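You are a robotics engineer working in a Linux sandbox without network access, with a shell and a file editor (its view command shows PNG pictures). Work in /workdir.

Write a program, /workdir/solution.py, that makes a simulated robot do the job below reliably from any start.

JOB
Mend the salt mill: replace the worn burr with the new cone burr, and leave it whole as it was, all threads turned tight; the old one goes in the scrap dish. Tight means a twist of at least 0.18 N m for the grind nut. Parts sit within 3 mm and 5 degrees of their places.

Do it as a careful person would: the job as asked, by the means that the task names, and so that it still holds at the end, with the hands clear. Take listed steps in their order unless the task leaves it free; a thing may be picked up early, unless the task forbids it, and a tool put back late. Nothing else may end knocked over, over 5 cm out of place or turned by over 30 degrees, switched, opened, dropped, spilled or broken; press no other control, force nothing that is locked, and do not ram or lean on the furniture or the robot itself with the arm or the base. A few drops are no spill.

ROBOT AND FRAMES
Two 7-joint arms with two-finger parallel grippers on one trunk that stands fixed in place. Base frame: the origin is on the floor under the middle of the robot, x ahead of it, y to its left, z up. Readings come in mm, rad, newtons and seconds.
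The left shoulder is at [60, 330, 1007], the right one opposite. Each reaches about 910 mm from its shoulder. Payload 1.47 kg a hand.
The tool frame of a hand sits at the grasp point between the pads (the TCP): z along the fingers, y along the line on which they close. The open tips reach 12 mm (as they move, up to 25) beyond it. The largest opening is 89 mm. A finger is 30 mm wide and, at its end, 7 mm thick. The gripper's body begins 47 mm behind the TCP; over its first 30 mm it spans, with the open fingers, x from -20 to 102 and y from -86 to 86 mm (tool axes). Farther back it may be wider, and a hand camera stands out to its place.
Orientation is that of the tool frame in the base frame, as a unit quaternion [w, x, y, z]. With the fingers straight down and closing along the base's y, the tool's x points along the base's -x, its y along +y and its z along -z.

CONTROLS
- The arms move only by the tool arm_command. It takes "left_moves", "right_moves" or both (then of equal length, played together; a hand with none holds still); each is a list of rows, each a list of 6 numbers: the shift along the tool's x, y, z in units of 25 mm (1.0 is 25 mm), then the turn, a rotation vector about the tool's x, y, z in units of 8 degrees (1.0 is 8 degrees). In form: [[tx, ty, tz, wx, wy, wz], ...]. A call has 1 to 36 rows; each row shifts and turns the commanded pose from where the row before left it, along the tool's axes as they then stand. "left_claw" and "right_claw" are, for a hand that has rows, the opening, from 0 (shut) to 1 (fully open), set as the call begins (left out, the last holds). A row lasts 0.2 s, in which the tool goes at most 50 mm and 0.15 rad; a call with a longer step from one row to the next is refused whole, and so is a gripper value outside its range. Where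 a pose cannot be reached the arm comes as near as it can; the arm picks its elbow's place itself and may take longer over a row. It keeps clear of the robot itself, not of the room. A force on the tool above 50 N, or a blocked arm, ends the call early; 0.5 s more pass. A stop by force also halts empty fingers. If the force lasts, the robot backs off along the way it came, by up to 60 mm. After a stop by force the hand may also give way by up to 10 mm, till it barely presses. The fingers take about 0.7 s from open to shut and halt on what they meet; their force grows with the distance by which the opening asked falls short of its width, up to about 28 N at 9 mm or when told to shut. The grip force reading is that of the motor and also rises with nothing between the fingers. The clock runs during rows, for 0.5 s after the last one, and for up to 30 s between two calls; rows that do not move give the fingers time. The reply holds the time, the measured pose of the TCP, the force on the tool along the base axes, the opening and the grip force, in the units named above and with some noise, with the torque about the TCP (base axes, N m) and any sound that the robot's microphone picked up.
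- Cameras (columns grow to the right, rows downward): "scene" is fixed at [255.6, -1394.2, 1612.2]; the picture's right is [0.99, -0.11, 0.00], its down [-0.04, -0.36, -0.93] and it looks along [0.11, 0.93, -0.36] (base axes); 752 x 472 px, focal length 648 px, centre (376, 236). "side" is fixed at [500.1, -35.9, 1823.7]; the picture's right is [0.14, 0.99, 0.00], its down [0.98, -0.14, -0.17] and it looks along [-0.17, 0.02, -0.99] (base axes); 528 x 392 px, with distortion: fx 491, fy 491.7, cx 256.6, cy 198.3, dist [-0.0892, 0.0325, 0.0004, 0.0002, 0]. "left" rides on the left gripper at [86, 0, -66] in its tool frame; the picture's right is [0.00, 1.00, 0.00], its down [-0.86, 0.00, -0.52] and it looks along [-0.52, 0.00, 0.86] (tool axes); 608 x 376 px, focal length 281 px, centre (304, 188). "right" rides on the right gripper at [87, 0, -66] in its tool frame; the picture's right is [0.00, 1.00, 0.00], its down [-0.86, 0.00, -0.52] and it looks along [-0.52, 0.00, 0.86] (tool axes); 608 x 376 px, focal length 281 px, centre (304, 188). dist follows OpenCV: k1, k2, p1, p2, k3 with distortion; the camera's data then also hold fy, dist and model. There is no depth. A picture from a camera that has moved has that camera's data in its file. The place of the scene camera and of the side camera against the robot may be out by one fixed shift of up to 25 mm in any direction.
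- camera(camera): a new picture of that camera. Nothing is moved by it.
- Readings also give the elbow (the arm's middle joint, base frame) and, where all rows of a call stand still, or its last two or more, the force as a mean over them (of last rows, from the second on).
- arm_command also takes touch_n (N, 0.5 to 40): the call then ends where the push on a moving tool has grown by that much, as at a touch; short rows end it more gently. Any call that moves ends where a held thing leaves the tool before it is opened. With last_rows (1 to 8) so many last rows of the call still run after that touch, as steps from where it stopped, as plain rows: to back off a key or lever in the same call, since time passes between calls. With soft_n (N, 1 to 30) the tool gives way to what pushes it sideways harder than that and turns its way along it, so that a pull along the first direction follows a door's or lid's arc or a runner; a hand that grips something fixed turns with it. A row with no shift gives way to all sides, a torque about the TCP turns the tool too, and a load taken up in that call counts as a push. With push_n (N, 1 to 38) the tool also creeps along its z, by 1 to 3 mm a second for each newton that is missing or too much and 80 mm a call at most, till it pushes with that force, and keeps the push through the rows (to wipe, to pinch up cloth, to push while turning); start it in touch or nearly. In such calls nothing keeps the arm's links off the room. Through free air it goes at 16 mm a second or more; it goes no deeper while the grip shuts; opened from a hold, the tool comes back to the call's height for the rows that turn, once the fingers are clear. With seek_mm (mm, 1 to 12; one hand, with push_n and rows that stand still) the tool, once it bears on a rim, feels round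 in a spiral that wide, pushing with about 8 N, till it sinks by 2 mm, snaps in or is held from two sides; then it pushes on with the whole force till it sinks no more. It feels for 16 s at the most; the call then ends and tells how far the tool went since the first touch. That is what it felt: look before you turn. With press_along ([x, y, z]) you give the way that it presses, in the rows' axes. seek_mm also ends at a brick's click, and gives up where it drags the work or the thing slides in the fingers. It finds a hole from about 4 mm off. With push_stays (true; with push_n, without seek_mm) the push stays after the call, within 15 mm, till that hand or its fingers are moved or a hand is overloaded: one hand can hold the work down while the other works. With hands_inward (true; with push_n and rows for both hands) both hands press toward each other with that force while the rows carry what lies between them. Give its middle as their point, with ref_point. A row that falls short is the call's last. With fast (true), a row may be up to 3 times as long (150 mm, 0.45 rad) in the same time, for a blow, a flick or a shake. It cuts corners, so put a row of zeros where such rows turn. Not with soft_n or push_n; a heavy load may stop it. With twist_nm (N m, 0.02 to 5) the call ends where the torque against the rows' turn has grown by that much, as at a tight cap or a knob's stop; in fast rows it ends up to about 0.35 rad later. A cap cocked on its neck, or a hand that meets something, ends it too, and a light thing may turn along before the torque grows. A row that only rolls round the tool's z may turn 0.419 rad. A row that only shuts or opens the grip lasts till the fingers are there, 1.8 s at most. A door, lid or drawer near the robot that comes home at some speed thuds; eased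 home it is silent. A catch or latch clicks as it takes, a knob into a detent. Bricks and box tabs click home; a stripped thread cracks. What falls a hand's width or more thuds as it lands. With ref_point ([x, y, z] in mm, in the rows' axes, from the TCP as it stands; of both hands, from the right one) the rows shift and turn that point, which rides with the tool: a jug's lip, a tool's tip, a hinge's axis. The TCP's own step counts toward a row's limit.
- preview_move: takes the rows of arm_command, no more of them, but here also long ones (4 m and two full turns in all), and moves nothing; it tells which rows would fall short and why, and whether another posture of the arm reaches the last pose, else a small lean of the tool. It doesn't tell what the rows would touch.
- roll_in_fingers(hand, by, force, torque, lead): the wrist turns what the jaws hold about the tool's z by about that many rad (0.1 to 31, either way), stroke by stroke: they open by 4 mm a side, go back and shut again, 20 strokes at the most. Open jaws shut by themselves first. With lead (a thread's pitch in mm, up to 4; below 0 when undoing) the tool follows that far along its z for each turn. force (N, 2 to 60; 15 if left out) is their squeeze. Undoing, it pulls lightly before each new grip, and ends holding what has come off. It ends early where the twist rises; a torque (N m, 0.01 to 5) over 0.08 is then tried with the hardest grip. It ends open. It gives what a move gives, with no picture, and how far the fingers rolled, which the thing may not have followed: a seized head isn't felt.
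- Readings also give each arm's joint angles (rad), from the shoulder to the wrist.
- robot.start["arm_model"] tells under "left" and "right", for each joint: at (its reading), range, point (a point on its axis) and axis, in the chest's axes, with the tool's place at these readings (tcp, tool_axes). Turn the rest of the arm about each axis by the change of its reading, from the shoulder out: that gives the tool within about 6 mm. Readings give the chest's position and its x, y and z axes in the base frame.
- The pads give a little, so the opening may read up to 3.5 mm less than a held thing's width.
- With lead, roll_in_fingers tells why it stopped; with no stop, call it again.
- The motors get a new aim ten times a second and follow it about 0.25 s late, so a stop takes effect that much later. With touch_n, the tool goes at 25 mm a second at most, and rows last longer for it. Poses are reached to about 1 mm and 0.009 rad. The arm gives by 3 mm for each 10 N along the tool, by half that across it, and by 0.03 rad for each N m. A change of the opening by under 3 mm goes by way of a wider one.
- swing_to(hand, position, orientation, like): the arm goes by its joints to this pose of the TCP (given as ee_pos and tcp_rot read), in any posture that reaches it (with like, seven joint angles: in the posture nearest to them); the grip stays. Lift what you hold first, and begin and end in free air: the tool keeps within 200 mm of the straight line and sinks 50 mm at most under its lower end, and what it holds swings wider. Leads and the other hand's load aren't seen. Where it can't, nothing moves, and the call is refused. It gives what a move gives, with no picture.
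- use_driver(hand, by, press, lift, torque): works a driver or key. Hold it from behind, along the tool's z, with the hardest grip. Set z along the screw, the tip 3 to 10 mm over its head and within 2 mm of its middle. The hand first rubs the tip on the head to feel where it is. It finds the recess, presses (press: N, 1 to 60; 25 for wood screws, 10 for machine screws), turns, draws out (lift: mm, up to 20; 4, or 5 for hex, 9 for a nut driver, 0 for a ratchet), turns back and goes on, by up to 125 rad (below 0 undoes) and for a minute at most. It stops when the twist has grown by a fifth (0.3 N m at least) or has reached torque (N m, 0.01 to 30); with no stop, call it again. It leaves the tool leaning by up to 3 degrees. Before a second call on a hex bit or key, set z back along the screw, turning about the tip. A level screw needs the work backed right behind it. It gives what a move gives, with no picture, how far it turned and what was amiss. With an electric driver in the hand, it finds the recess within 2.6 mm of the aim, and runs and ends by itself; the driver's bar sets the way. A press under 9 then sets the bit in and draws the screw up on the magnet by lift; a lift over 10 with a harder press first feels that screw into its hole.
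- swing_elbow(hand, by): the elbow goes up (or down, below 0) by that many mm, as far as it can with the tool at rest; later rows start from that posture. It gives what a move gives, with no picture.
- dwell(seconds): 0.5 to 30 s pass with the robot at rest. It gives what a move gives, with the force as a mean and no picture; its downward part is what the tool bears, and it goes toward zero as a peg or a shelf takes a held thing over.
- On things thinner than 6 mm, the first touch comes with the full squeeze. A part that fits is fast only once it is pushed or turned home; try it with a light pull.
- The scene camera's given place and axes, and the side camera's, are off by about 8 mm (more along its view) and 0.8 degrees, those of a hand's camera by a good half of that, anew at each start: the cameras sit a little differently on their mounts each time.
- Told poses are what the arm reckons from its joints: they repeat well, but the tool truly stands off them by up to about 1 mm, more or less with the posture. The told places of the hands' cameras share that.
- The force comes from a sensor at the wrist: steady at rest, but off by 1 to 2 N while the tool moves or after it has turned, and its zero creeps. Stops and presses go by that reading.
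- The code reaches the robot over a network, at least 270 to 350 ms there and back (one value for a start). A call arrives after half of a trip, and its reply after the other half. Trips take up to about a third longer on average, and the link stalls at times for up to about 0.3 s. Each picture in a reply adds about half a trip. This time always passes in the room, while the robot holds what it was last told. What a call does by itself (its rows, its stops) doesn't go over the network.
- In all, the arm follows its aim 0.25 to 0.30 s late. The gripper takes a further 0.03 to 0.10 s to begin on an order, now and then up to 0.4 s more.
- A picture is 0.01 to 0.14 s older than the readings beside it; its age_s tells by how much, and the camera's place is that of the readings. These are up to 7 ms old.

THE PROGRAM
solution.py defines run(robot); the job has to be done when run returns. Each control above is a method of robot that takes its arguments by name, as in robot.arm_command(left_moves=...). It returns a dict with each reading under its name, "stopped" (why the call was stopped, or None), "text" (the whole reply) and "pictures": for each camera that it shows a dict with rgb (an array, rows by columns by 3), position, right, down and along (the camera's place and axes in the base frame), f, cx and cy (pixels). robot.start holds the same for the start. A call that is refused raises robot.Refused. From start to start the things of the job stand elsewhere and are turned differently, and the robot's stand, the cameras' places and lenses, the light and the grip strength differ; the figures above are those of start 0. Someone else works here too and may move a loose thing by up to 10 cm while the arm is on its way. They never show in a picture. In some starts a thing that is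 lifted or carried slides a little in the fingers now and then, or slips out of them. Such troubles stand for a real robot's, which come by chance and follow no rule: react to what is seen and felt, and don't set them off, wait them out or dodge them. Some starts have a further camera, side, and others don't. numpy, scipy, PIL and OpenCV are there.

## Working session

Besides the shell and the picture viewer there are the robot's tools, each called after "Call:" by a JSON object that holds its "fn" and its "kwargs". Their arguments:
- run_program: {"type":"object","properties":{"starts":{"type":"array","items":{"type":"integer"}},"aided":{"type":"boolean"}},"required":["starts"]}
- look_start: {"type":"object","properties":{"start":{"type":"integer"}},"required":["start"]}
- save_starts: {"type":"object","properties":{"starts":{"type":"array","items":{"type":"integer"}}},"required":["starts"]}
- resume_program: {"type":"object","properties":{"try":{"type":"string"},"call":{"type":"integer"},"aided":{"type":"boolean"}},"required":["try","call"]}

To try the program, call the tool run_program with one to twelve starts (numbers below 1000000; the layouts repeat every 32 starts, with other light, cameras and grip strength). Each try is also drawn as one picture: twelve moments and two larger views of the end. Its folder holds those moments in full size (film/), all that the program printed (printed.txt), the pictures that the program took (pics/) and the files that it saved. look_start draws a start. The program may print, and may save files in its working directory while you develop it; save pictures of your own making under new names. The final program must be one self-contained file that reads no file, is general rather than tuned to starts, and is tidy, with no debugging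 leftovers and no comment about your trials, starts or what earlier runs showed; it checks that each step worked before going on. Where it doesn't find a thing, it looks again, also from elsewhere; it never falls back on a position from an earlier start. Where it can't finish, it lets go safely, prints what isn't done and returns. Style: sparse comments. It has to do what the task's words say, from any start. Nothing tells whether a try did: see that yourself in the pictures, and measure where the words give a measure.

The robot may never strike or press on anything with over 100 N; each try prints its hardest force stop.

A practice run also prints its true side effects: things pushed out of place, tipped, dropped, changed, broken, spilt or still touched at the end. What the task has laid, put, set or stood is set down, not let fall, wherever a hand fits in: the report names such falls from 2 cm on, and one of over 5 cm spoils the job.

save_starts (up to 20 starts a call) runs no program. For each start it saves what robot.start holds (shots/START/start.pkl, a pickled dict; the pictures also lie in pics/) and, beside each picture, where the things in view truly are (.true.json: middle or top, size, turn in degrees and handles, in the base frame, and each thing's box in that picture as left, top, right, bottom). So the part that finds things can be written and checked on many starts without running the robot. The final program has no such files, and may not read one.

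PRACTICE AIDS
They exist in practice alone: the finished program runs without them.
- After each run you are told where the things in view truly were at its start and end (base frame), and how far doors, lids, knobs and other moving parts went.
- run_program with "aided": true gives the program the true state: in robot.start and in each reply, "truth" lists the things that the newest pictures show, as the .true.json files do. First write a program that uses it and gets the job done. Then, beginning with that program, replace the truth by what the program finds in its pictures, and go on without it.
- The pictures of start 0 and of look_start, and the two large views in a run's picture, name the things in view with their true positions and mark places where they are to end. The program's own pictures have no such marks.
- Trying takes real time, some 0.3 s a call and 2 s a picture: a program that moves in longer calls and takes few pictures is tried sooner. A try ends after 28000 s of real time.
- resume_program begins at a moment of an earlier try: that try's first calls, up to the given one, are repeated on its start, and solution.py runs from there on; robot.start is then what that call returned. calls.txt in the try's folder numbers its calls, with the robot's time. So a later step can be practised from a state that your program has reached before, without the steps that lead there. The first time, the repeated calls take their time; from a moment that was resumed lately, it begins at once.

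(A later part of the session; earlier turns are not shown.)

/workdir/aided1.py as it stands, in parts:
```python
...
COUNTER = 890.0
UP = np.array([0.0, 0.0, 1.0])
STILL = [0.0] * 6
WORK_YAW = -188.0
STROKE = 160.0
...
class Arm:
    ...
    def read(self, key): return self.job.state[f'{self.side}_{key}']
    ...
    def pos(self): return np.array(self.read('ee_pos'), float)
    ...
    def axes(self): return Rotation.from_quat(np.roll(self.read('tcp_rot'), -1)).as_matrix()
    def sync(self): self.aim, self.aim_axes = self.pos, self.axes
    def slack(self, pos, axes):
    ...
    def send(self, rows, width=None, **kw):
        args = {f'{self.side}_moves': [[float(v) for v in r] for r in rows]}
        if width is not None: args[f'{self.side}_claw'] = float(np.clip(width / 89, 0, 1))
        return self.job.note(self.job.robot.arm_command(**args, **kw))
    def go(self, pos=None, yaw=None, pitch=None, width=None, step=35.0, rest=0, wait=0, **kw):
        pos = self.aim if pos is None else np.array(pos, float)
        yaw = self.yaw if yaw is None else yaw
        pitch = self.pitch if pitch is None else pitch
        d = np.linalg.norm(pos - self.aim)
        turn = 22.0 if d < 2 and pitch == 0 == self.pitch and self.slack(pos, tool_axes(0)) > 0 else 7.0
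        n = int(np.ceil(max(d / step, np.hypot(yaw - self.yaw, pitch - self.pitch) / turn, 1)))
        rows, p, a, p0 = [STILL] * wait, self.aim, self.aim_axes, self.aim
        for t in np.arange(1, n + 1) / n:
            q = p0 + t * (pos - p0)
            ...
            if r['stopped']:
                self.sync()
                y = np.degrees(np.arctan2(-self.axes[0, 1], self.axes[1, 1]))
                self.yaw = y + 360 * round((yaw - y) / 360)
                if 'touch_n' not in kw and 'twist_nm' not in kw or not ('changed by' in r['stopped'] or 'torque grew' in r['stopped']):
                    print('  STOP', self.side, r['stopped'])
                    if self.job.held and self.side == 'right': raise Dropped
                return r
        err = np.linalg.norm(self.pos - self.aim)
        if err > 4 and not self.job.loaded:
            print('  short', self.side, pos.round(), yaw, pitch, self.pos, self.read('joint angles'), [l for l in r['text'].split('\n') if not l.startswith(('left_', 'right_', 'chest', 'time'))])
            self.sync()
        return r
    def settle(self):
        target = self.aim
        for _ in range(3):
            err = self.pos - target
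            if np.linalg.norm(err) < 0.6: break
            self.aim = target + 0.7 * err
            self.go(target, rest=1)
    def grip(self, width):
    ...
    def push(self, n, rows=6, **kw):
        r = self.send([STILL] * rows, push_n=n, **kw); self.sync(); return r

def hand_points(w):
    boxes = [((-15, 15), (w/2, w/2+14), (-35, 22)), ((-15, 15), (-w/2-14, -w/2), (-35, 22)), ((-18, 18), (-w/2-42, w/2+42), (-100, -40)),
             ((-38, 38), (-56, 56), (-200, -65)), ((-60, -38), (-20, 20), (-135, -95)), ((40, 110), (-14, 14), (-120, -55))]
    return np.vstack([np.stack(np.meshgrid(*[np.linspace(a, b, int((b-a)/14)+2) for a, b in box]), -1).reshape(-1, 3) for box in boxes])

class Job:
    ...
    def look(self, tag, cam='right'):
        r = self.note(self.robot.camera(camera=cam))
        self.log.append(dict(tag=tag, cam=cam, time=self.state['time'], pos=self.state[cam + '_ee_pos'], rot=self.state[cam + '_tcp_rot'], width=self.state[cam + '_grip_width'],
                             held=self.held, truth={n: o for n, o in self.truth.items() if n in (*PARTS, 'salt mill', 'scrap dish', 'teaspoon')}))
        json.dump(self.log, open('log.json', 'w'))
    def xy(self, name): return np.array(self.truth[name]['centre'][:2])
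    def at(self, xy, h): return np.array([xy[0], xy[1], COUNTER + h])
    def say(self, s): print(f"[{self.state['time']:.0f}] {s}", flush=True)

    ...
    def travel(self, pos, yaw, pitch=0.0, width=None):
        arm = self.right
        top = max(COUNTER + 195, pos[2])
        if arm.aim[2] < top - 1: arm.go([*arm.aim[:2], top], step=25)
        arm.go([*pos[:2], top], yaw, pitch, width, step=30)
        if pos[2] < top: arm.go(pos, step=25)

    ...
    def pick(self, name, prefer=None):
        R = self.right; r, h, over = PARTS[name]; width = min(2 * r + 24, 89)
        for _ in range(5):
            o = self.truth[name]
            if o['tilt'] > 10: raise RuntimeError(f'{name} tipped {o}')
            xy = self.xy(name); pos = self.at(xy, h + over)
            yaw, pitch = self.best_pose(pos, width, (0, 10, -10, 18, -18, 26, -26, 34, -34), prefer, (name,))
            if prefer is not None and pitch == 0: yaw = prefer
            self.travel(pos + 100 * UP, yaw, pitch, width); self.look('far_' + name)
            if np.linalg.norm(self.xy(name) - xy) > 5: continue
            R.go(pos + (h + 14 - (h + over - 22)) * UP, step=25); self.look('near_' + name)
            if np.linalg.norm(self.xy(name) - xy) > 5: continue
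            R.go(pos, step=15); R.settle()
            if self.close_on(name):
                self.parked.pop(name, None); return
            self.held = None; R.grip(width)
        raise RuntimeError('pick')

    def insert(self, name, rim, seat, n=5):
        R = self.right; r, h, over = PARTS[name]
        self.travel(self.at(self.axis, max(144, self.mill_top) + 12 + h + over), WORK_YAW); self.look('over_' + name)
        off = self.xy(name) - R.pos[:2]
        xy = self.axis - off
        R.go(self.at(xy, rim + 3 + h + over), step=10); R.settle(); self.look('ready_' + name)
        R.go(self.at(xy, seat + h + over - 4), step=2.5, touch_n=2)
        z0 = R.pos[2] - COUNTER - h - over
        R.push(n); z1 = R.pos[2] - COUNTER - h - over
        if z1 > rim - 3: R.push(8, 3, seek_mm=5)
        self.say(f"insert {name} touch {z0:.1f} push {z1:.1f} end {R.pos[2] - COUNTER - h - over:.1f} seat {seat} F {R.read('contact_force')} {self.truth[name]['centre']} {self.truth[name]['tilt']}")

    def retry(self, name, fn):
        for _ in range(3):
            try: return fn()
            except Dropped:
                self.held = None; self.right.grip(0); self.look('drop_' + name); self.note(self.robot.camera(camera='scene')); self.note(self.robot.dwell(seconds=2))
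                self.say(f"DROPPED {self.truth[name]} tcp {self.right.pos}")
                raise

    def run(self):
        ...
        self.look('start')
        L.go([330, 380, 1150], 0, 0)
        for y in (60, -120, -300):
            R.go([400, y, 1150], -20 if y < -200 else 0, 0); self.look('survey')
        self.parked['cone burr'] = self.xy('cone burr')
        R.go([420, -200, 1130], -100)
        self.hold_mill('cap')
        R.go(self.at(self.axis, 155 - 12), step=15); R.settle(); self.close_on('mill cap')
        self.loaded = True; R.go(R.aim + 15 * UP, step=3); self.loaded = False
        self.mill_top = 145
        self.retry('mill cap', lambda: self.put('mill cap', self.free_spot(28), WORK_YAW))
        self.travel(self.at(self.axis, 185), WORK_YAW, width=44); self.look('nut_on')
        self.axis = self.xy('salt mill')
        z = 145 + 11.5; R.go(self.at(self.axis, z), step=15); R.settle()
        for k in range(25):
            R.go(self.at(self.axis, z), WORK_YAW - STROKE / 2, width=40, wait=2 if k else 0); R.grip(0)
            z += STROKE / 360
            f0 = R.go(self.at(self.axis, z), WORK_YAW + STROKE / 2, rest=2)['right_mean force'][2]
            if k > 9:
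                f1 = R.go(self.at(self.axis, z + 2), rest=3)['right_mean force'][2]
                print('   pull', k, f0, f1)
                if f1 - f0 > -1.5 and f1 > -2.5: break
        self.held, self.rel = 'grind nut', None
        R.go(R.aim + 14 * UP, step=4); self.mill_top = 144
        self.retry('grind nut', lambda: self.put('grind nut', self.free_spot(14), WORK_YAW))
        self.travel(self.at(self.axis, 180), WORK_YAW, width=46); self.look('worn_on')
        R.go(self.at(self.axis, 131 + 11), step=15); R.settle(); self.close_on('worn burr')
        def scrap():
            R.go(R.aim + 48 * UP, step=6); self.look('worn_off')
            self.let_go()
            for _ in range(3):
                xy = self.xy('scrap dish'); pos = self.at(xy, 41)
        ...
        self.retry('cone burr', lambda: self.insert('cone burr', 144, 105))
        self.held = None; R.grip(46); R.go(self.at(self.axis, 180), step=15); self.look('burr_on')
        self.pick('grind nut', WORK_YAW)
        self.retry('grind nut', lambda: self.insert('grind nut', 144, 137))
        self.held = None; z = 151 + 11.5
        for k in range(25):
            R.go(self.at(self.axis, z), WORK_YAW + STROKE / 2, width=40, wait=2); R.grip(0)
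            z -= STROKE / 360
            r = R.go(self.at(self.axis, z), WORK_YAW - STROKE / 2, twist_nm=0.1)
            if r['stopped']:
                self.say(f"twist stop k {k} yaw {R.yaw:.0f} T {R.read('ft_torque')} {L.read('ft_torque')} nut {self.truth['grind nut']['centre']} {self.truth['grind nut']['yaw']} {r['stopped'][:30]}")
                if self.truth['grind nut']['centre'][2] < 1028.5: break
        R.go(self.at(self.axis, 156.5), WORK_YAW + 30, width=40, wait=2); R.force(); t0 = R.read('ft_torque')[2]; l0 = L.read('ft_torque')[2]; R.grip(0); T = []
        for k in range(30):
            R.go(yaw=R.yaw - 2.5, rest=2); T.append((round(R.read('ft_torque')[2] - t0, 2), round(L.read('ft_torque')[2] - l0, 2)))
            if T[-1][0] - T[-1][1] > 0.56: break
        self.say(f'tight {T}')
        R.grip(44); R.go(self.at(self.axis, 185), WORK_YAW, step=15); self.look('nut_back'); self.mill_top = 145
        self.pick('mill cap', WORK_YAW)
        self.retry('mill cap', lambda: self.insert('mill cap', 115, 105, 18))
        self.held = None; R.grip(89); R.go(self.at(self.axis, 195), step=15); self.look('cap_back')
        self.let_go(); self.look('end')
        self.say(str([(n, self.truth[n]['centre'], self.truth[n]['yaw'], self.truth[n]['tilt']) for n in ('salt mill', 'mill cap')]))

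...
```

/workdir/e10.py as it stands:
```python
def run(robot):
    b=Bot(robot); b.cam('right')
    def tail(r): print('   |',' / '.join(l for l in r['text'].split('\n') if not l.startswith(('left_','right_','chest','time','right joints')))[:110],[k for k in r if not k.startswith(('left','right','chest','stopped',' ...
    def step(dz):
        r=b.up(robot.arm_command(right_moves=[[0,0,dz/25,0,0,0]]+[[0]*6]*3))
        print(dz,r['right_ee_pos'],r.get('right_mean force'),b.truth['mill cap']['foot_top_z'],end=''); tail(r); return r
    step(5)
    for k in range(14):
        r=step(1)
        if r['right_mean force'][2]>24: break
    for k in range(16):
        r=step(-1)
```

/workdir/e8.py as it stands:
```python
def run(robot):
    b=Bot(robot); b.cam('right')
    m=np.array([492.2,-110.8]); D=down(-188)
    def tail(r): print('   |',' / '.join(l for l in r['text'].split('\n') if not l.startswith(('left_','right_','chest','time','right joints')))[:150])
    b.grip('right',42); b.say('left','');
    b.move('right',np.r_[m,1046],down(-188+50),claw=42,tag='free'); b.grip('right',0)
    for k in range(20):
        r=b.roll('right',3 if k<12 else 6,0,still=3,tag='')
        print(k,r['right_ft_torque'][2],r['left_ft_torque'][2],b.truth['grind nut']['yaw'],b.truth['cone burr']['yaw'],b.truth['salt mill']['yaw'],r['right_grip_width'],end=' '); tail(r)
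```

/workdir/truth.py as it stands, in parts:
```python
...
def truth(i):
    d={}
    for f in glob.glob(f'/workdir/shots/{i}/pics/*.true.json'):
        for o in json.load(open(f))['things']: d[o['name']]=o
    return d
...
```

```bash
cd /workdir && python3 - <<'E'
import json
L=json.load(open('runs/015_start1/log.json'))
for i,e in enumerate(L):
    t=e['truth']
    f=lambda n:(t[n]['centre'],t[n]['yaw']) if n in t else None
    print(i,e['tag'],e['cam'][0],e['pos'],e['width'],f('grind nut'),f('salt mill')[1])
E
grep -n "twist\|torque" e8.py e9.py e10.py | head -20; for r in 010 011 012 013; do echo == $r; cut -c1-220 runs/${r}_start3/printed.txt | head -50; done
```

```text
0 start r [302.1, -106.6, 1280.7] 88.7 None -100.0
1 survey r [400.0, 58.5, 1151.1] 88.7 None -100.0
2 survey r [400.4, -119.9, 1149.7] 88.7 None -100.0
3 survey r [400.0, -299.7, 1150.1] 88.7 None -100.0
4 cap_above r [521.9, -60.8, 1089.1] 88.7 None -100.0
5 cap_pre r [522.1, -60.8, 1089.1] 88.7 None -100.0
6 cap_pre l [440.5, -48.6, 966.1] 88.7 None -100.0
7 cap_held r [522.1, -59.4, 1075.1] 88.7 None -99.0
8 cap_held r [522.2, -60.0, 1075.1] 88.7 None -100.0
9 grip_mill cap r [521.9, -58.8, 1033.7] 55.9 None -100.0
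10 carry_mill cap r [515.3, -219.1, 944.0] 55.9 None -100.0
11 put_mill cap r [515.2, -219.5, 973.7] 78.0 None -100.0
12 nut_on r [522.4, -58.7, 1075.4] 44.0 ([522.0, -58.0, 1028.0], -100.0) -100.0
13 carry_grind nut r [514.9, -319.2, 931.6] 27.5 ([515.0, -319.0, 914.0], -100.0) -99.0
14 put_grind nut r [515.1, -319.4, 960.2] 49.6 ([515.0, -320.0, 897.0], -100.0) -99.0
15 worn_on r [521.1, -58.5, 1070.5] 45.6 ([515.0, -320.0, 897.0], -100.0) -99.0
16 grip_worn burr r [522.2, -58.6, 1032.1] 28.7 ([515.0, -320.0, 897.0], -100.0) -99.0
17 worn_off r [522.1, -58.9, 1079.4] 28.7 ([515.0, -320.0, 897.0], -100.0) -99.0
18 far_dish r [465.1, 177.9, 1020.5] 28.4 ([515.0, -320.0, 897.0], -100.0) -99.0
19 near_dish r [464.8, 177.9, 960.9] 28.4 ([515.0, -320.0, 897.0], -100.0) -99.0
20 put_worn burr r [464.6, 177.9, 981.2] 47.6 ([515.0, -320.0, 897.0], -100.0) -99.0
21 far_cone burr r [502.2, 16.3, 1027.8] 52.4 ([515.0, -320.0, 897.0], -100.0) -99.0
22 near_cone burr r [502.1, 16.1, 952.2] 52.4 ([515.0, -320.0, 897.0], -100.0) -99.0
23 grip_cone burr r [501.6, 16.1, 927.4] 28.1 ([515.0, -320.0, 897.0], -100.0) -99.0
24 carry_cone burr r [565.1, -388.2, 943.3] 28.1 ([515.0, -320.0, 897.0], -100.0) -99.0
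25 put_cone burr r [565.4, -388.9, 972.4] 51.2 ([515.0, -320.0, 897.0], -100.0) -99.0
26 bare_above r [522.1, -59.1, 1091.3] 88.7 ([515.0, -320.0, 897.0], -100.0) -99.0
27 bare_pre r [521.3, -59.2, 1091.0] 88.7 ([515.0, -320.0, 897.0], -100.0) -99.0
28 bare_pre l [439.1, -46.7, 966.9] 88.7 ([515.0, -320.0, 897.0], -100.0) -99.0
29 bare_held r [521.9, -58.3, 1076.4] 88.7 ([515.0, -320.0, 897.0], -100.0) -99.0
30 bare_held r [521.6, -58.0, 1076.2] 88.7 ([515.0, -320.0, 897.0], -100.0) -99.0
31 far_cone burr r [565.9, -389.0, 1027.6] 52.9 ([515.0, -320.0, 897.0], -100.0) -99.0
32 near_cone burr r [566.7, -389.2, 952.6] 52.9 ([515.0, -320.0, 897.0], -100.0) -99.0
33 grip_cone burr r [566.1, -388.7, 927.0] 28.7 ([515.0, -320.0, 897.0], -100.0) -99.0
34 over_cone burr r [521.6, -58.9, 1084.2] 28.7 ([515.0, -320.0, 897.0], -100.0) -99.0
35 ready_cone burr r [522.9, -57.7, 1074.3] 28.7 ([515.0, -320.0, 897.0], -100.0) -99.0
36 burr_on r [521.7, -58.5, 1069.6] 46.1 ([515.0, -320.0, 897.0], -100.0) -99.0
37 far_grind nut r [514.8, -320.2, 1014.3] 52.0 ([515.0, -320.0, 897.0], -100.0) -99.0
38 near_grind nut r [514.9, -320.3, 939.0] 52.0 ([515.0, -320.0, 897.0], -100.0) -99.0
39 grip_grind nut r [515.0, -320.5, 915.2] 28.1 ([515.0, -321.0, 897.0], -100.0) -99.0
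40 over_grind nut r [521.9, -58.3, 1071.6] 28.1 ([522.0, -59.0, 1053.0], -100.0) -99.0
41 ready_grind nut r [522.0, -57.2, 1062.5] 28.1 ([522.0, -57.0, 1044.0], -100.0) -99.0
42 nut_back r [522.0, -58.5, 1075.0] 44.0 ([522.0, -58.0, 1028.0], -125.0) -100.0
43 far_mill cap r [515.3, -218.7, 1028.0] 80.1 ([522.0, -58.0, 1028.0], -125.0) -100.0
44 near_mill cap r [515.4, -218.8, 976.1] 80.1 ([522.0, -58.0, 1028.0], -125.0) -100.0
45 grip_mill cap r [515.1, -218.8, 928.6] 55.9 ([522.0, -58.0, 1028.0], -125.0) -100.0
46 over_mill cap r [521.9, -57.7, 1085.2] 55.9 ([522.0, -58.0, 1028.0], -125.0) -100.0
47 ready_mill cap r [521.8, -57.8, 1046.2] 55.9 ([522.0, -58.0, 1028.0], -125.0) -100.0
48 cap_back r [522.8, -57.8, 1072.6] 88.7 ([522.0, -58.0, 1028.0], -125.0) -100.0
49 end r [522.8, -57.8, 1072.6] 88.7 ([522.0, -58.0, 1028.0], -125.0) -100.0
e8.py:9:        print(k,r['right_ft_torque'][2],r['left_ft_torque'][2],b.truth['grind nut']['yaw'],b.truth['cone burr']['yaw'],b.truth['salt mill']['yaw'],r['right_grip_width'],end=' '); tail(r)
== 010
[350.5] push right p=[493.4, -111.2, 1053.0] z=[0.002, 0.004, -1.0] yaw=172.1 F=[1.5, 0.9, 4.3] T=[0.05, 0.05, 0.0] w=27.6 g=27.7 stop=None
   | 
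      [('grind nut', [492.0, -111.0, 1034.0], -123.0, 0)]
[352.1] grip right p=[493.4, -111.2, 1052.9] z=[0.002, 0.004, -1.0] yaw=172.1 F=[0.2, 0.0, 0.0] T=[0.01, 0.03, 0.0] w=41.6 g=0.1 stop=None
      [('grind nut', [492.0, -111.0, 1034.0], -123.0, 0)]
0 1052 [0.68, 0.24, 0.13] [0.05, 0.02, 0.02] [0.14, 0.14, 0.06] [492.0, -111.0, 1034.0] 97.0 0 27.6 
1 1051.6 [-1.86, -2.08, 0.39] [-0.02, 0.08, 0.02] [0.03, 0.15, 0.05] [493.0, -110.0, 1033.0] -43.0 0 27.6 
2 1051.2 [0.37, 0.99, -0.09] [0.01, 0.05, -0.01] [0.18, 0.11, 0.06] [492.0, -111.0, 1033.0] 177.0 0 26.9 
3 1050.8 [0.4, 2.73, -0.19] [0.07, 0.1, 0.04] [0.3, 0.05, 0.02] [492.0, -112.0, 1033.0] 37.0 0 27.6 
4 1050.4 [-0.51, 2.36, 0.17] [0.04, 0.04, 0.02] [0.2, 0.23, 0.0] [492.0, -112.0, 1032.0] -103.0 0 27.6 
5 1050.0 [-0.16, -2.28, 0.36] [-0.06, 0.09, 0.0] [0.01, 0.22, 0.13] [493.0, -110.0, 1032.0] 117.0 0 26.9 
6 1049.7 [0.0, -0.3, -0.1] [0.04, 0.01, -0.01] [0.1, 0.14, 0.08] [493.0, -111.0, 1031.0] -23.0 0 27.6 
7 1049.3 [-0.03, -0.28, -0.24] [0.03, 0.01, -0.02] [0.08, 0.11, 0.02] [492.0, -111.0, 1031.0] -162.0 0 27.6 
8 1048.9 [0.02, -0.42, -0.15] [0.09, 0.03, 0.01] [0.11, 0.14, 0.05] [492.0, -111.0, 1030.0] 58.0 0 26.9 
9 1048.5 [-0.4, -0.82, -0.2] [0.03, 0.08, -0.04] [0.11, 0.0, 0.09] [492.0, -111.0, 1030.0] -82.0 0 27.6 
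10 1048.1 [0.01, -0.2, 0.27] [0.06, -0.06, 0.05] [0.04, 0.23, -0.01] [492.0, -111.0, 1030.0] 138.0 0 27.6 
11 1047.7 [0.13, 0.22, 0.04] [0.05, 0.05, 0.02] [0.06, 0.2, 0.03] [492.0, -111.0, 1029.0] -2.0 0 27.3 
12 1047.3 [0.02, -0.57, -0.52] [0.08, 0.0, 0.04] [0.03, 0.26, -0.01] [492.0, -111.0, 1029.0] -142.0 0 28.0 
13 1046.9 [0.18, -0.31, -0.02] [0.05, 0.12, -0.03] [0.2, 0.07, 0.1] [492.0, -111.0, 1029.0] 78.0 0 27.6 
14 1046.5 [1.09, -1.42, -0.1] [-0.02, -0.2, 0.01] [0.02, 0.17, 0.03] [492.0, -110.0, 1028.0] -62.0 0 27.3 
15 1046.1 None [-0.09, -0.07, -0.05] [0.14, 0.13, 0.1] [492.0, -111.0, 1028.0] -120.0 0 27.6 stopped in row 7 (right hand): the torque grew by the amount asked; the commanded pose is 
   | stopped in row 7 (right hand): the torque grew by the amount asked; the commanded pose is now the measured one
[545.7] end right p=[492.4, -110.8, 1046.4] z=[-0.006, 0.002, -1.0] yaw=-175.8 F=[-0.1, 0.8, 0.4] T=[-0.09, -0.07, -0.05] w=27.6 g=27.6 stop=stopped in row 7 (right hand): the torque grew by the amount asked; the command
      [('salt mill', [492.0, -111.0, 962.0], -132.0, 0), ('cone burr', [492.0, -110.0, 1008.0], 178.0, 0), ('grind nut', [492.0, -111.0, 1028.0], -120.0, 0)]
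== 011
[547.5] grip right p=[492.6, -110.8, 1046.4] z=[-0.006, 0.002, -1.0] yaw=-175.6 F=[-0.2, 0.5, 0.1] T=[-0.08, -0.03, 0.01] w=41.6 g=0.1 stop=None
[549.4] free right p=[492.0, -110.9, 1045.9] z=[0.003, -0.003, -1.0] yaw=-138.1 F=[0.0, 0.5, 0.1] T=[-0.09, -0.01, 0.0] w=41.6 g=0.1 stop=None
[551.0] grip right p=[492.1, -110.3, 1045.8] z=[0.001, -0.004, -1.0] yaw=-138.2 F=[0.2, 1.0, 0.0] T=[-0.07, 0.01, -0.01] w=27.3 g=28.2 stop=None
0 0.06 -0.04 -123.0 178.0 -133.0 27.3    | 
1 0.05 -0.01 -125.0 178.0 -133.0 27.3    | 
2 0.09 -0.08 -129.0 178.0 -133.0 27.3    | 
3 0.06 0.03 -132.0 178.0 -133.0 27.3    | 
4 0.06 -0.03 -134.0 178.0 -133.0 27.3    | 
5 0.11 -0.14 -137.0 178.0 -133.0 27.3    | 
6 0.13 -0.13 -140.0 178.0 -133.0 27.3    | 
7 0.23 -0.24 -143.0 178.0 -133.0 27.3    | 
8 0.28 -0.25 -146.0 177.0 -133.0 27.3    | 
9 0.37 -0.35 -149.0 177.0 -133.0 27.3    | 
10 0.34 -0.34 -151.0 177.0 -133.0 27.3    | 
11 0.29 -0.29 -152.0 177.0 -133.0 27.6    | 
12 0.17 -0.14 -152.0 177.0 -133.0 28.0    | 
13 0.1 -0.08 -152.0 178.0 -133.0 27.6    | 
14 0.05 -0.03 -152.0 178.0 -133.0 27.3    | 
15 0.27 -0.27 -152.0 177.0 -133.0 26.9    | 
16 0.35 -0.35 -153.0 177.0 -133.0 27.6    | 
17 0.16 -0.14 -153.0 177.0 -133.0 27.6    | 
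18 0.21 -0.21 -153.0 177.0 -133.0 27.6    | 
19 0.11 -0.12 -153.0 178.0 -133.0 27.6    | 
== 012
[554.5] grip right p=[539.5, -259.8, 929.5] z=[-0.004, 0.002, -1.0] yaw=171.9 F=[-0.2, 0.5, 0.2] T=[-0.08, -0.02, 0.0] w=54.9 g=27.8 stop=None
[562.8] touch right p=[493.2, -110.9, 1045.1] z=[0.004, -0.0, -1.0] yaw=171.9 F=[-0.7, 0.4, 0.0] T=[-0.02, 0.01, 0.0] w=54.9 g=28.3 stop=stopped in row 17 (right hand): the force on the tool changed by as much as was ask
      [('mill cap', [494.0, -111.0, 1030.0], -132.0, 0)]
   | stopped in row 17 (right hand): the force on the tool changed by as much as was asked; the commanded pose now  ['stopped', 'text', 'time', 'stopped in row 17 (right hand)', 'truth', 'pictures']
0 [493.0, -110.9, 1044.8] [-0.84, 0.25, 1.76] [1005.0, 1055.0]   |  ['stopped', 'text', 'time', 'truth', 'pictures']
1 [492.7, -110.8, 1042.1] [-0.88, 0.3, 0.92] [1002.0, 1052.0]   |  ['stopped', 'text', 'time', 'truth', 'pictures']
2 [493.0, -110.8, 1041.3] [-0.91, 0.46, -0.17] [1001.0, 1051.0]   |  ['stopped', 'text', 'time', 'truth', 'pictures']
3 [493.1, -111.1, 1038.9] [-1.68, 1.04, -0.12] [999.0, 1049.0]   |  ['stopped', 'text', 'time', 'truth', 'pictures']
4 [492.4, -110.7, 1037.9] [-1.43, 0.75, 0.43] [998.0, 1048.0]   |  ['stopped', 'text', 'time', 'truth', 'pictures']
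5 [492.3, -111.0, 1036.4] [-1.37, 0.73, -0.45] [997.0, 1047.0]   |  ['stopped', 'text', 'time', 'truth', 'pictures']
6 [492.3, -110.9, 1035.9] [-1.73, 0.59, 1.77] [996.0, 1046.0]   |  ['stopped', 'text', 'time', 'truth', 'pictures']
7 [492.8, -110.9, 1036.0] [-2.53, 0.67, 4.28] [996.0, 1046.0]   |  ['stopped', 'text', 'time', 'truth', 'pictures']
      [('mill cap', [493.0, -111.0, 1021.0], -132.0, 0)]
[582.1] grip right p=[492.6, -110.6, 1032.0] z=[-0.002, -0.006, -1.0] yaw=172.3 F=[0.0, 0.1, 0.2] T=[-0.03, 0.02, 0.01] w=54.9 g=27.4 stop=None
0 [492.8, -110.5, 1032.8] [-0.12, 0.02, 0.01] [997.0, 1047.0]   |  ['stopped', 'text', 'time', 'truth', 'pictures']
1 [492.8, -110.5, 1032.8] [-0.16, 0.07, -0.01] [997.0, 1047.0]   |  ['stopped', 'text', 'time', 'truth', 'pictures']
2 [492.8, -110.6, 1033.6] [-0.07, 0.15, -0.06] [998.0, 1048.0]   |  ['stopped', 'text', 'time', 'truth', 'pictures']
3 [492.8, -110.6, 1034.3] [-0.08, 0.12, -0.73] [999.0, 1048.0]   |  ['stopped', 'text', 'time', 'truth', 'pictures']
4 [492.9, -110.8, 1035.5] [-0.12, 0.11, -0.66] [1000.0, 1049.0]   |  ['stopped', 'text', 'time', 'truth', 'pictures']
5 [492.9, -110.8, 1035.4] [-0.12, 0.17, -0.76] [999.0, 1049.0]   |  ['stopped', 'text', 'time', 'truth', 'pictures']
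6 [493.0, -110.4, 1036.0] [-0.1, 0.14, -0.76] [1000.0, 1050.0]   |  ['stopped', 'text', 'time', 'truth', 'pictures']
7 [492.9, -110.5, 1036.9] [-0.12, 0.12, -0.85] [1001.0, 1051.0]   |  ['stopped', 'text', 'time', 'truth', 'pictures']
== 013
5 [493.0, -110.5, 1032.0] [-0.14, 0.1, -0.35] [996.0, 1046.0]   |  []
1 [493.0, -110.5, 1031.9] [-0.36, -0.08, 2.02] [996.0, 1046.0]   |  []
1 [493.0, -110.5, 1031.8] [-0.61, -0.24, 4.25] [996.0, 1046.0]   |  []
1 [493.0, -110.4, 1031.8] [-1.05, -0.53, 5.61] [996.0, 1046.0]   |  []
1 [493.1, -110.3, 1031.7] [-1.64, -0.84, 7.15] [996.0, 1046.0]   |  []
1 [493.1, -110.2, 1031.7] [-2.24, -1.13, 8.74] [996.0, 1046.0]   |  []
1 [493.2, -110.2, 1031.7] [-2.9, -1.43, 10.13] [996.0, 1046.0]   |  []
1 [493.1, -110.3, 1031.6] [-2.41, -0.78, 11.01] [996.0, 1046.0]   |  []
1 [493.1, -110.4, 1031.6] [-2.23, -0.62, 11.17] [996.0, 1046.0]   |  []
1 [492.5, -110.7, 1030.7] [-3.78, -1.09, 12.54] [995.0, 1045.0]   | heard: snap ['heard']
1 [492.6, -110.6, 1030.7] [-4.62, -2.2, 14.7] [995.0, 1045.0]   |  []
1 [492.6, -110.6, 1030.7] [-4.54, -2.35, 14.85] [995.0, 1045.0]   |  []
1 [492.8, -110.5, 1030.6] [-5.15, -2.76, 16.1] [995.0, 1045.0]   |  []
1 [492.9, -110.4, 1030.6] [-6.02, -3.12, 17.78] [995.0, 1045.0]   |  []
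1 [492.8, -110.5, 1030.6] [-5.61, -2.0, 18.8] [995.0, 1045.0]   |  []
-1 [492.8, -110.5, 1030.6] [-5.52, -1.84, 18.62] [995.0, 1045.0]   |  []
-1 [492.8, -110.5, 1030.6] [-4.82, -1.48, 17.02] [995.0, 1045.0]   |  []
-1 [492.8, -110.5, 1030.6] [-4.28, -1.31, 15.47] [995.0, 1045.0]   |  []
-1 [492.9, -110.5, 1030.6] [-3.62, -0.98, 13.93] [995.0, 1045.0]   |  []
-1 [492.9, -110.5, 1030.6] [-3.13, -0.69, 12.5] [995.0, 1045.0]   |  []
-1 [492.9, -110.5, 1030.6] [-2.67, -0.42, 10.94] [995.0, 1045.0]   |  []
-1 [493.2, -110.1, 1030.6] [-3.58, -1.86, 9.86] [995.0, 1045.0]   |  []
-1 [493.0, -110.2, 1030.6] [-1.98, -0.19, 7.88] [995.0, 1045.0]   |  []
-1 [493.1, -110.1, 1030.6] [-2.52, -1.36, 6.77] [995.0, 1045.0]   |  []
-1 [492.9, -110.3, 1030.6] [-0.86, 0.37, 4.96] [995.0, 1045.0]   |  []
-1 [493.0, -110.2, 1030.6] [-1.6, -0.6, 3.84] [995.0, 1045.0]   |  []
-1 [493.0, -110.2, 1030.6] [-1.11, -0.59, 2.48] [995.0, 1045.0]   |  []
-1 [492.8, -110.3, 1030.6] [-1.0, -0.49, 0.46] [995.0, 1045.0]   |  []
-1 [492.7, -110.5, 1030.7] [-1.04, -0.58, -2.14] [995.0, 1045.0]   |  []
-1 [492.7, -110.5, 1031.1] [-0.47, -0.31, -4.8] [995.0, 1045.0]   |  []
-1 [492.7, -110.6, 1031.9] [-0.45, -0.02, -6.69] [996.0, 1046.0]   |  []
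```

```bash
cd /workdir && python3 - <<'E'
s=open('aided1.py').read()
# free-air tracking
s=s.replace("""        err = np.linalg.norm(self.pos - self.aim)
        if err > 4 and not self.job.loaded:
            print('  short', self.side, pos.round(), yaw, pitch, self.pos, self.read('joint angles'), [l for l in r['text'].split('\\n') if not l.startswith(('left_', 'right_', 'chest', 'time'))])
            self.sync()
        return r""","""        err = self.pos - self.aim
        if not self.job.loaded and 'touch_n' not in kw:
            if np.linalg.norm(err) > 4: print('  short', self.side, pos.round(), yaw, pitch, self.pos, self.read('joint angles'), [l for l in r['text'].split('\\n') if not l.startswith(('left_', 'right_', 'chest', 'time'))])
            g = 1.0 if np.linalg.norm(err) > 2.5 else 0.6
            self.aim = self.aim + g * err
            self.aim_axes = self.aim_axes @ Rotation.from_rotvec(g * Rotation.from_matrix(self.aim_axes.T @ self.axes).as_rotvec()).as_matrix()
        self.goal = pos
        return r""")
s=s.replace("""        pos = self.aim if pos is None else np.array(pos, float)""","""        pos = self.goal if pos is None else np.array(pos, float)""")
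s=s.replace("def sync(self): self.aim, self.aim_axes = self.pos, self.axes","def sync(self): self.aim, self.aim_axes = self.pos, self.axes; self.goal = self.aim")
s=s.replace("""        target = self.aim
        for _ in range(3):
            err = self.pos - target
            if np.linalg.norm(err) < 0.6: break
            self.aim = target + 0.7 * err
            self.go(target, rest=1)""","""        for _ in range(3):
            if np.linalg.norm(self.pos - self.goal) < 0.7: break
            self.go(rest=1)""")
s=s.replace("""        r = self.send([STILL] * rows, push_n=n, **kw); self.sync(); return r""","""        r = self.send([STILL] * rows, push_n=n, **kw); self.sync()
        self.aim = self.aim - 0.72 * max(self.read('contact_force')[2], 0) * UP
        if r['stopped']: print('  push stop', r['stopped'][:200])
        return r
    def relax(self):
        self.job.loaded = True; self.go(); self.job.loaded = False""")
s=s.replace("""        R.push(n); z1 = R.pos[2] - COUNTER - h - over
        if z1 > rim - 3: R.push(8, 3, seek_mm=5)""","""        R.push(n); z1 = R.pos[2] - COUNTER - h - over
        if z1 > rim - 3: R.push(8, 3, seek_mm=5)
        for _ in range(3):
            if R.pos[2] - COUNTER - h - over > seat + 1.5: R.push(n, 8)""")
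s=s.replace("""{self.truth[name]['tilt']}")

    def retry""","""{self.truth[name]['tilt']}")
        R.relax(); print('   relaxed', R.read('contact_force'))

    def retry""")
# strokes
s=s.replace("""            z += STROKE / 360
            f0 = R.go(self.at(self.axis, z), WORK_YAW + STROKE / 2, rest=2)['right_mean force'][2]
            if k > 9:
                f1 = R.go(self.at(self.axis, z + 2), rest=3)['right_mean force'][2]
                print('   pull', k, f0, f1)
                if f1 - f0 > -1.5 and f1 > -2.5: break
""","""            z += STROKE / 360; self.loaded = True
            f0 = R.go(self.at(self.axis, z), WORK_YAW + STROKE / 2, rest=2 * (k > 11))
            if k > 11:
                f0 = f0['right_mean force'][2]; z0 = R.pos[2]
                f1 = R.go(self.at(self.axis, z + 4), rest=3)['right_mean force'][2]
                print('   pull', k, f0, f1, round(R.pos[2] - z0, 1), self.truth['grind nut']['centre'], self.truth['grind nut']['yaw'])
                if f1 > -2.5 and R.pos[2] - z0 > 2.2: break
                R.go(self.at(self.axis, z))
            self.loaded = False
        self.loaded = False
""")
s=s.replace("""            r = R.go(self.at(self.axis, z), WORK_YAW - STROKE / 2, twist_nm=0.1)
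            if r['stopped']:""","""            self.loaded = True; r = R.go(self.at(self.axis, z), WORK_YAW - STROKE / 2, twist_nm=0.15 if k > 10 else 0.25); self.loaded = False
            if k in (0, 6, 12): print('   screw', k, (R.pos - R.aim).round(1), R.read('contact_force'), R.read('ft_torque'), self.truth['grind nut']['centre'], R.read('gripper_force'))
            if r['stopped']:""")
s=s.replace("""        for k in range(30):
            R.go(yaw=R.yaw - 2.5, rest=2); T.append((round(R.read('ft_torque')[2] - t0, 2), round(L.read('ft_torque')[2] - l0, 2)))
            if T[-1][0] - T[-1][1] > 0.56: break
        self.say(f'tight {T}')""","""        self.loaded = True
        for k in range(14):
            R.go(yaw=R.yaw - 4); T.append((round(R.read('ft_torque')[2] - t0, 2), round(L.read('ft_torque')[2] - l0, 2), int((self.truth['grind nut']['yaw'] - self.truth['salt mill']['yaw'] + 180) % 360 - 180)))
        self.loaded = False
        self.say(f'tight {T}')""")
# drop recovery
s=s.replace("""                self.say(f"DROPPED {self.truth[name]} tcp {self.right.pos}")
                raise""","""                self.loaded = False
                self.say(f"DROPPED {self.truth[name]} tcp {self.right.pos}")
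                self.parked[name] = self.xy(name)
                o = self.truth[name]
                if o['foot_top_z'][0] > COUNTER + 6 or o['foot_top_z'][0] < COUNTER - 6: raise
                self.travel(self.at(self.xy(name), 170), WORK_YAW, width=60); self.look('dropped_' + name)
                self.pick(name, WORK_YAW)""")
s=s.replace("if o['tilt'] > 10: raise RuntimeError(f'{name} tipped {o}')","if 10 < o['tilt'] < 170: print(f'{name} tipped {o}'); raise Dropped")
s=s.replace("self.held, self.rel = 'grind nut', None\n        R.go(R.aim + 14 * UP, step=4); self.mill_top = 144","self.held, self.rel = 'grind nut', None\n        R.go(R.goal + 12 * UP, step=4); self.look('nut_off'); self.mill_top = 144")
s=s.replace("self.loaded = True; R.go(R.aim + 15 * UP, step=3); self.loaded = False","self.loaded = True; R.go(R.goal + 22 * UP, step=3); self.loaded = False")
s=s.replace("if arm.aim[2] < top - 1: arm.go([*arm.aim[:2], top], step=25)","if arm.goal[2] < top - 2: arm.go([*arm.goal[:2], top], step=25)")
s=s.replace("R.aim + ","R.goal + ").replace("L.aim - ","L.goal - ")
open('aided2.py','w').write(s); open('solution.py','w').write(s)
E
python3 -c "import solution"; grep -n "\.aim" solution.py | cut -c1-170
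```

```text
31:    def sync(self): self.aim, self.aim_axes = self.pos, self.axes; self.goal = self.aim
51:        d = np.linalg.norm(pos - self.aim)
54:        rows, p, a, p0 = [STILL] * wait, self.aim, self.aim_axes, self.aim
65:        self.aim, self.aim_axes, self.yaw, self.pitch = p, a, yaw, pitch
76:        err = self.pos - self.aim
80:            self.aim = self.aim + g * err
81:            self.aim_axes = self.aim_axes @ Rotation.from_rotvec(g * Rotation.from_matrix(self.aim_axes.T @ self.axes).as_rotvec()).as_matrix()
94:        self.aim = self.aim - 0.72 * max(self.read('contact_force')[2], 0) * UP
322:            if k in (0, 6, 12): print('   screw', k, (R.pos - R.aim).round(1), R.read('contact_force'), R.read('ft_torque'), self.truth['grind nut']['centre'], R.read
```

Call:
{"fn": "run_program", "kwargs": {"starts": [0,2,4,5,6,7,8,9,10,11,12,13], "aided": true}}

```text
start 0: the program ran to its end; ended at 496 s after 281 calls; force stops 0; side effects: none; picture: runs/017_start0/film.png
truly, at the start (base frame, mm): salt mill middle [488.0, 19.0, 962.0], turned -90.0 degrees; cone burr middle [568.0, 72.0, 903.0], turned -152.0 degrees; mill cap middle [488.0, 19.0, 1020.0], turned -90.0 degrees; scrap top [506.0, -131.0, 894.0], turned 116.0 degrees; scrap dish middle [506.0, -131.0, 900.0], turned 116.0 degrees; teaspoon middle [670.0, 100.0, 897.0], turned -90.0 degrees
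truly, at the end (base frame, mm): salt mill middle [487.0, 20.0, 962.0], turned -88.0 degrees; cone burr middle [488.0, 20.0, 1008.0], turned 156.0 degrees; mill cap middle [487.0, 20.0, 1020.0], turned -89.0 degrees; worn burr middle [506.0, -131.0, 907.0], turned -85.0 degrees; scrap top [506.0, -131.0, 894.0], turned 116.0 degrees; scrap dish middle [506.0, -131.0, 900.0], turned 116.0 degrees; teaspoon middle [670.0, 100.0, 897.0], turned -90.0 degrees; kettle switch middle [763.0, 62.0, 928.0], turned to 0.0 degrees (shut 0.0, open 14.0); kitchen scale tare button middle [704.0, -195.0, 909.0], slid to -0.0 (shut 0.0, open 2.0); kettle lid middle [861.0, 114.0, 1105.0], turned to -0.0 degrees (shut 0.0, open 82.0); kitchen scale middle [790.0, -140.0, 899.0], turned -90.0 degrees; kettle middle [860.0, 86.0, 1004.0], turned -90.0 degrees; kettle base middle [860.0, 118.0, 901.0], turned -90.0 degrees
truly, parts that move: kettle switch turns from 0 (shut) to 14 (open) degrees: 0 at the start, 0 to 0 on the way, 0 at the end; kitchen scale tare button slides from 0 (shut) to 2 (open) mm: -0 at the start, -0 to -0 on the way, -0 at the end; kettle lid turns from 0 (shut) to 82 (open) degrees: -0 at the start, -0 to -0 on the way, -0 at the end; store cupboard door turns from 0 (shut) to 100 (open) degrees: 0 at the start, 0 to 0 on the way, 0 at the end; cutlery drawer slides from 0 (shut) to 420 (open) mm: 0 at the start, 0 to 0 on the way, 0 at the end; cloth drawer slides from 0 (shut) to 420 (open) mm: 0 at the start, 0 to 0 on the way, 0 at the end
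[32] held 54.7 F [-1.9, -1.7, -0.3] mill [488.0, 19.0, 962.0] tilt 0
  [47.1] heard pop
[57] put mill cap dz -0.3
   pull 12 -2.77 -6.84 2.7 [488.0, 19.0, 1036.0] -167.0
   pull 13 -0.41 -1.18 3.9 [487.0, 18.0, 1039.0] -7.0
[187] put grind nut dz 1.1
[225] scrap [506.0, -131.0, 907.0] tilt 0 dish [ 506. -131.] pitch 0
  [239.7] SLID cone burr [-0.5  0.5 23.9  0. ] -> [-0.4 -0.3 23.6  5. ] tcp [ 567.7   72.5 1084.5] w 27.9
  [241.9] SLID cone burr [-0.4 -0.3 23.6  5. ] -> [-0.4 -0.5 23.9  0. ] tcp [ 614.6 -101.3 1084.9] w 27.9
[247] put cone burr dz -0.5
[265] held 54.7 F [-2.3, -1.5, 0.0] mill [488.0, 20.0, 962.0] tilt 0
[300] insert cone burr touch 129.3 push 116.6 end 106.3 seat 105 F [1.0, -0.5, 4.7] [487.0, 20.0, 1010.0] 0
   relaxed [0.9, 0.3, 0.1]
[330] insert grind nut touch 138.1 push 138.0 end 138.0 seat 137 F [0.8, 0.1, 4.0] [487.0, 20.0, 1034.0] 0
   relaxed [0.5, 0.4, 0.2]
   screw 0 [-0.4  0.  -0.8] [1.9, 1.1, -0.1] [-0.01, -0.14, 0.01] [486.0, 19.0, 1034.0] 28.5
   screw 6 [0.3 0.2 0.8] [2.1, -0.6, 2.8] [-0.03, -0.13, -0.02] [487.0, 20.0, 1031.0] 27.2
   screw 12 [0.6 0.3 0.3] [0.6, 0.6, 0.2] [-0.08, -0.17, -0.03] [487.0, 20.0, 1028.0] 27.8
[432] twist stop k 13 yaw -178 T [0.04, -0.04, 0.02] [0.12, -0.13, 0.17] nut [487.0, 20.0, 1028.0] -72.0 stopped in row 5 (right hand):
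[452] tight [(0.1, -0.06, 12), (0.1, -0.07, 8), (0.12, -0.13, 4), (0.1, -0.08, 0), (0.13, -0.09, -4), (0.14, -0.14, -8), (0.16, -0.13, -12), (0.16, -0.16, -16), (0.19, -0.19, -20), (0.19, -0.15, -24), (0.22, -0.19, -28), (0.2, -0.2, -31), (0.2, -0.22, -35), (0.2, -0.21, -39)]
  [482.9] heard snap
[483] insert mill cap touch 106.6 push 105.3 end 105.3 seat 105 F [-4.4, -3.3, 16.7] [487.0, 20.0, 1020.0] 0
   relaxed [0.2, 1.7, 1.5]
[496] [('salt mill', [487.0, 20.0, 962.0], -88.0, 0), ('mill cap', [487.0, 20.0, 1020.0], -89.0, 0)]

start 2: the program ran to its end; ended at 555 s after 288 calls; force stops 0; side effects: none; picture: runs/017_start2/film.png
truly, at the start (base frame, mm): salt mill middle [579.0, -196.0, 962.0], turned -102.0 degrees; cone burr middle [632.0, -56.0, 903.0], turned 151.0 degrees; mill cap middle [579.0, -196.0, 1020.0], turned -102.0 degrees; scrap top [589.0, 56.0, 894.0], turned -76.0 degrees; scrap dish middle [589.0, 56.0, 900.0], turned -76.0 degrees
truly, at the end (base frame, mm): salt mill middle [575.0, -197.0, 962.0], turned -108.0 degrees; cone burr middle [575.0, -197.0, 1008.0], turned 151.0 degrees; grind nut middle [575.0, -197.0, 1028.0], turned -141.0 degrees; mill cap middle [575.0, -197.0, 1021.0], turned -107.0 degrees; worn burr middle [589.0, 57.0, 907.0], turned -104.0 degrees; scrap top [589.0, 56.0, 894.0], turned -76.0 degrees; kitchen scale tare button middle [754.0, -245.0, 909.0], slid to -0.0 (shut 0.0, open 2.0); scrap dish middle [589.0, 56.0, 900.0], turned -76.0 degrees; kitchen scale middle [840.0, -190.0, 899.0], turned -90.0 degrees; teaspoon middle [720.0, 50.0, 897.0], turned -90.0 degrees; cereal bowl middle [790.0, -380.0, 921.0], turned -90.0 degrees; kettle switch middle [813.0,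 12.0, 928.0], turned to 0.0 degrees (shut 0.0, open 14.0); kettle lid middle [911.0, 64.0, 1105.0], turned to -0.0 degrees (shut 0.0, open 82.0); kettle middle [910.0, 36.0, 1004.0], turned -90.0 degrees
truly, parts that move: kitchen scale tare button slides from 0 (shut) to 2 (open) mm: -0 at the start, -0 to -0 on the way, -0 at the end; kettle switch turns from 0 (shut) to 14 (open) degrees: 0 at the start, 0 to 0 on the way, 0 at the end; kettle lid turns from 0 (shut) to 82 (open) degrees: -0 at the start, -0 to -0 on the way, -0 at the end; cutlery drawer slides from 0 (shut) to 420 (open) mm: 0 at the start, 0 to 0 on the way, 0 at the end
5.6 seat 105 F [-0.5, 0.2, 0.7] [578.0, -198.0, 1009.0] 0
   relaxed [-0.6, 0.0, 0.2]
  push stop stopped in row 3 (right hand): it sank and bears again, or is held from two sides; the commanded pose is now the measured one
[363] insert grind nut touch 144.0 push 143.9 end 136.9 seat 137 F [0.2, -0.1, 0.3] [577.0, -197.0, 1034.0] 0
   relaxed [0.4, -0.3, 0.3]
   screw 0 [ 0.7 -4.5  0.2] [0.5, -5.5, -0.1] [0.0, -0.11, 0.02] [579.0, -194.0, 1034.0] 27.8
  [381.2] MOVED grind nut [577.0, -197.0, 1033.0] 93.0 -> [580.0, -194.0, 1033.0] -68.0 tilt 1 L [571.7, -193.3, 966.2] R [579.8, -197.7, 1051.6]
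  [385.1] MOVED cone burr [580.0, -195.0, 1008.0] 156.0 -> [577.0, -198.0, 1008.0] 156.0 tilt 0 L [569.8, -195.4, 966.1] R [579.4, -194.0, 1051.5]
  [385.1] MOVED grind nut [580.0, -194.0, 1033.0] -68.0 -> [577.0, -197.0, 1033.0] -68.0 tilt 0 L [569.8, -195.4, 966.1] R [579.4, -194.0, 1051.5]
  [405.9] MOVED grind nut [578.0, -198.0, 1032.0] -29.0 -> [579.0, -194.0, 1032.0] 169.0 tilt 1 L [571.5, -193.2, 966.2] R [579.1, -198.2, 1051.3]
  [418.4] MOVED grind nut [579.0, -194.0, 1032.0] 8.0 -> [577.0, -198.0, 1031.0] 8.0 tilt 0 L [569.6, -195.6, 966.0] R [579.0, -194.6, 1049.9]
   screw 6 [-0.1 -3.8 -0.1] [-0.2, -4.8, 1.3] [-0.1, 0.0, 0.01] [579.0, -195.0, 1031.0] 27.6
   screw 12 [ 0.5 -3.8  0.6] [-1.6, -5.2, 1.7] [0.03, 0.04, 0.01] [579.0, -194.0, 1029.0] 28.1
[479] twist stop k 13 yaw -190 T [0.17, 0.0, -0.11] [-0.04, -0.3, 0.11] nut [577.0, -197.0, 1028.0] -115.0 stopped in row 6 (right hand):
[500] tight [(0.2, -0.14, -13), (0.2, -0.16, -16), (0.24, -0.18, -19), (0.31, -0.29, -23), (0.37, -0.27, -24), (0.35, -0.26, -26), (0.4, -0.31, -28), (0.33, -0.26, -28), (0.29, -0.21, -28), (0.22, -0.14, -29), (0.2, -0.09, -29), (0.12, -0.04, -29), (0.15, -0.02, -30), (0.18, -0.11, -33)]
  [530.8] SLID mill cap [-0.2  0.1 12.7  0. ] -> [ 0.2 -0.7 11.9  2. ] tcp [ 579.6 -194.5 1042.9] w 56.1
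  [537.3] SLID mill cap [ 0.2 -0.7 11.9  2. ] -> [ 0.3  0.1 11.8  9. ] tcp [ 578.7 -199.6 1035.8] w 55.8
  push stop stopped in row 3 (right hand): it sank and bears again, or is held from two sides; the commanded pose is now the measured one
  [539.8] SLID mill cap [ 0.3  0.1 11.8  9. ] -> [-0.4  0.4 11.   5. ] tcp [ 579.2 -198.3 1033. ] w 55.8
[540] insert mill cap touch 117.4 push 114.9 end 105.0 seat 105 F [-6.5, -1.4, 17.4] [579.0, -198.0, 1022.0] 5
   relaxed [-1.3, 1.8, 1.6]
[554] [('salt mill', [575.0, -197.0, 962.0], -108.0, 0), ('mill cap', [575.0, -197.0, 1021.0], -107.0, 0)]

start 4: the program ran to its end; ended at 511 s after 290 calls; force stops 0; side effects: none; picture: runs/017_start4/film.png
truly, at the start (base frame, mm): salt mill middle [655.0, -146.0, 962.0], turned -60.0 degrees; cone burr middle [682.0, 64.0, 903.0], turned 164.0 degrees; mill cap middle [655.0, -146.0, 1020.0], turned -60.0 degrees; scrap top [597.0, 163.0, 894.0], turned -106.0 degrees
truly, at the end (base frame, mm): salt mill middle [655.0, -146.0, 962.0], turned -63.0 degrees; cone burr middle [655.0, -146.0, 1008.0], turned 166.0 degrees; grind nut middle [655.0, -146.0, 1028.0], turned -89.0 degrees; mill cap middle [655.0, -146.0, 1020.0], turned -60.0 degrees; worn burr middle [604.0, 164.0, 907.0], turned -42.0 degrees; scrap top [597.0, 163.0, 894.0], turned -106.0 degrees; kitchen scale tare button middle [804.0, -195.0, 909.0], slid to -0.0 (shut 0.0, open 2.0); kitchen scale middle [890.0, -140.0, 899.0], turned -90.0 degrees; cereal bowl middle [840.0, -330.0, 921.0], turned -90.0 degrees; teaspoon middle [770.0, 100.0, 897.0], turned -90.0 degrees; kettle switch middle [863.0, 62.0, 928.0], turned to 0.0 degrees (shut 0.0, open 14.0); scrap dish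 middle [597.0, 163.0, 900.0], turned -106.0 degrees; kettle lid middle [961.0, 114.0, 1105.0], turned to -0.0 degrees (shut 0.0, open 82.0); kettle middle [960.0, 86.0, 1004.0], turned -90.0 degrees; tumbler middle [950.0, -420.0, 936.0], turned -90.0 degrees; kettle base middle [960.0, 118.0, 901.0], turned -90.0 degrees
truly, parts that move: kitchen scale tare button slides from 0 (shut) to 2 (open) mm: -0 at the start, -0 to -0 on the way, -0 at the end; kettle switch turns from 0 (shut) to 14 (open) degrees: 0 at the start, 0 to 0 on the way, 0 at the end; cutlery drawer slides from 0 (shut) to 420 (open) mm: 0 at the start, 0 to 0 on the way, 0 at the end; kettle lid turns from 0 (shut) to 82 (open) degrees: -0 at the start, -0 to -0 on the way, -0 at the end
[34] held 55.1 F [-0.3, -0.6, -0.6] mill [655.0, -146.0, 962.0] tilt 0
  [48.6] heard pop
[57] put mill cap dz 0.7
   pull 12 0.31 -4.62 0.9 [655.0, -146.0, 1035.0] -141.0
   pull 13 0.13 -0.92 3.9 [655.0, -145.0, 1039.0] 19.0
[186] put grind nut dz -0.3
  [215.7] SLID worn burr [-0.1 -0.4 24.   0. ] -> [-0.6 -0.3 24.3 22. ] tcp [ 597.3  162.  1083.7] w 28.7
  [217.3] SLID worn burr [-0.6 -0.3 24.3 22. ] -> [ 0.2 -0.1 23.7 17. ] tcp [ 596.3  162.8 1020.6] w 28.7
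  [219.1] SLID worn burr [ 0.2 -0.1 23.7 17. ] -> [-0.1 -0.5 24.5 13. ] tcp [596.8 162.4 962.9] w 28.7
  [219.1] SLID worn burr [-0.1 -0.5 24.5 13. ] -> [-0.6 -0.5 26.5 13. ] tcp [596.8 162.4 962.9] w 28.7
  [222.8] SLID worn burr [-0.6 -0.5 26.5 13. ] -> [ 0.  -0.9 23.9 12. ] tcp [597.1 162.6 932.4] w 28.7
[226] scrap [604.0, 164.0, 907.0] tilt 0 dish [597. 163.] pitch -12
  [242.7] SLID cone burr [-7.9 -0.6 23.3  0. ] -> [-8.5 -0.9 23.4  6. ] tcp [ 681.6   64.8 1084.8] w 28.7
  [247.3] SLID cone burr [-8.5 -0.9 23.4  6. ] -> [-7.4 -0.5 23.4  1. ] tcp [ 616.8 -475.5 1085.5] w 28.7
[252] put cone burr dz 0.8
[276] held 54.8 F [-0.1, 0.5, -0.6] mill [655.0, -146.0, 962.0] tilt 0
[314] insert cone burr touch 142.7 push 130.4 end 105.1 seat 105 F [-0.5, -0.1, 4.9] [655.0, -146.0, 1008.0] 1
   relaxed [0.2, -0.2, 2.0]
[344] insert grind nut touch 136.8 push 136.7 end 136.7 seat 137 F [-0.3, -0.6, 4.3] [655.0, -146.0, 1034.0] 0
   relaxed [-0.3, -0.7, 0.5]
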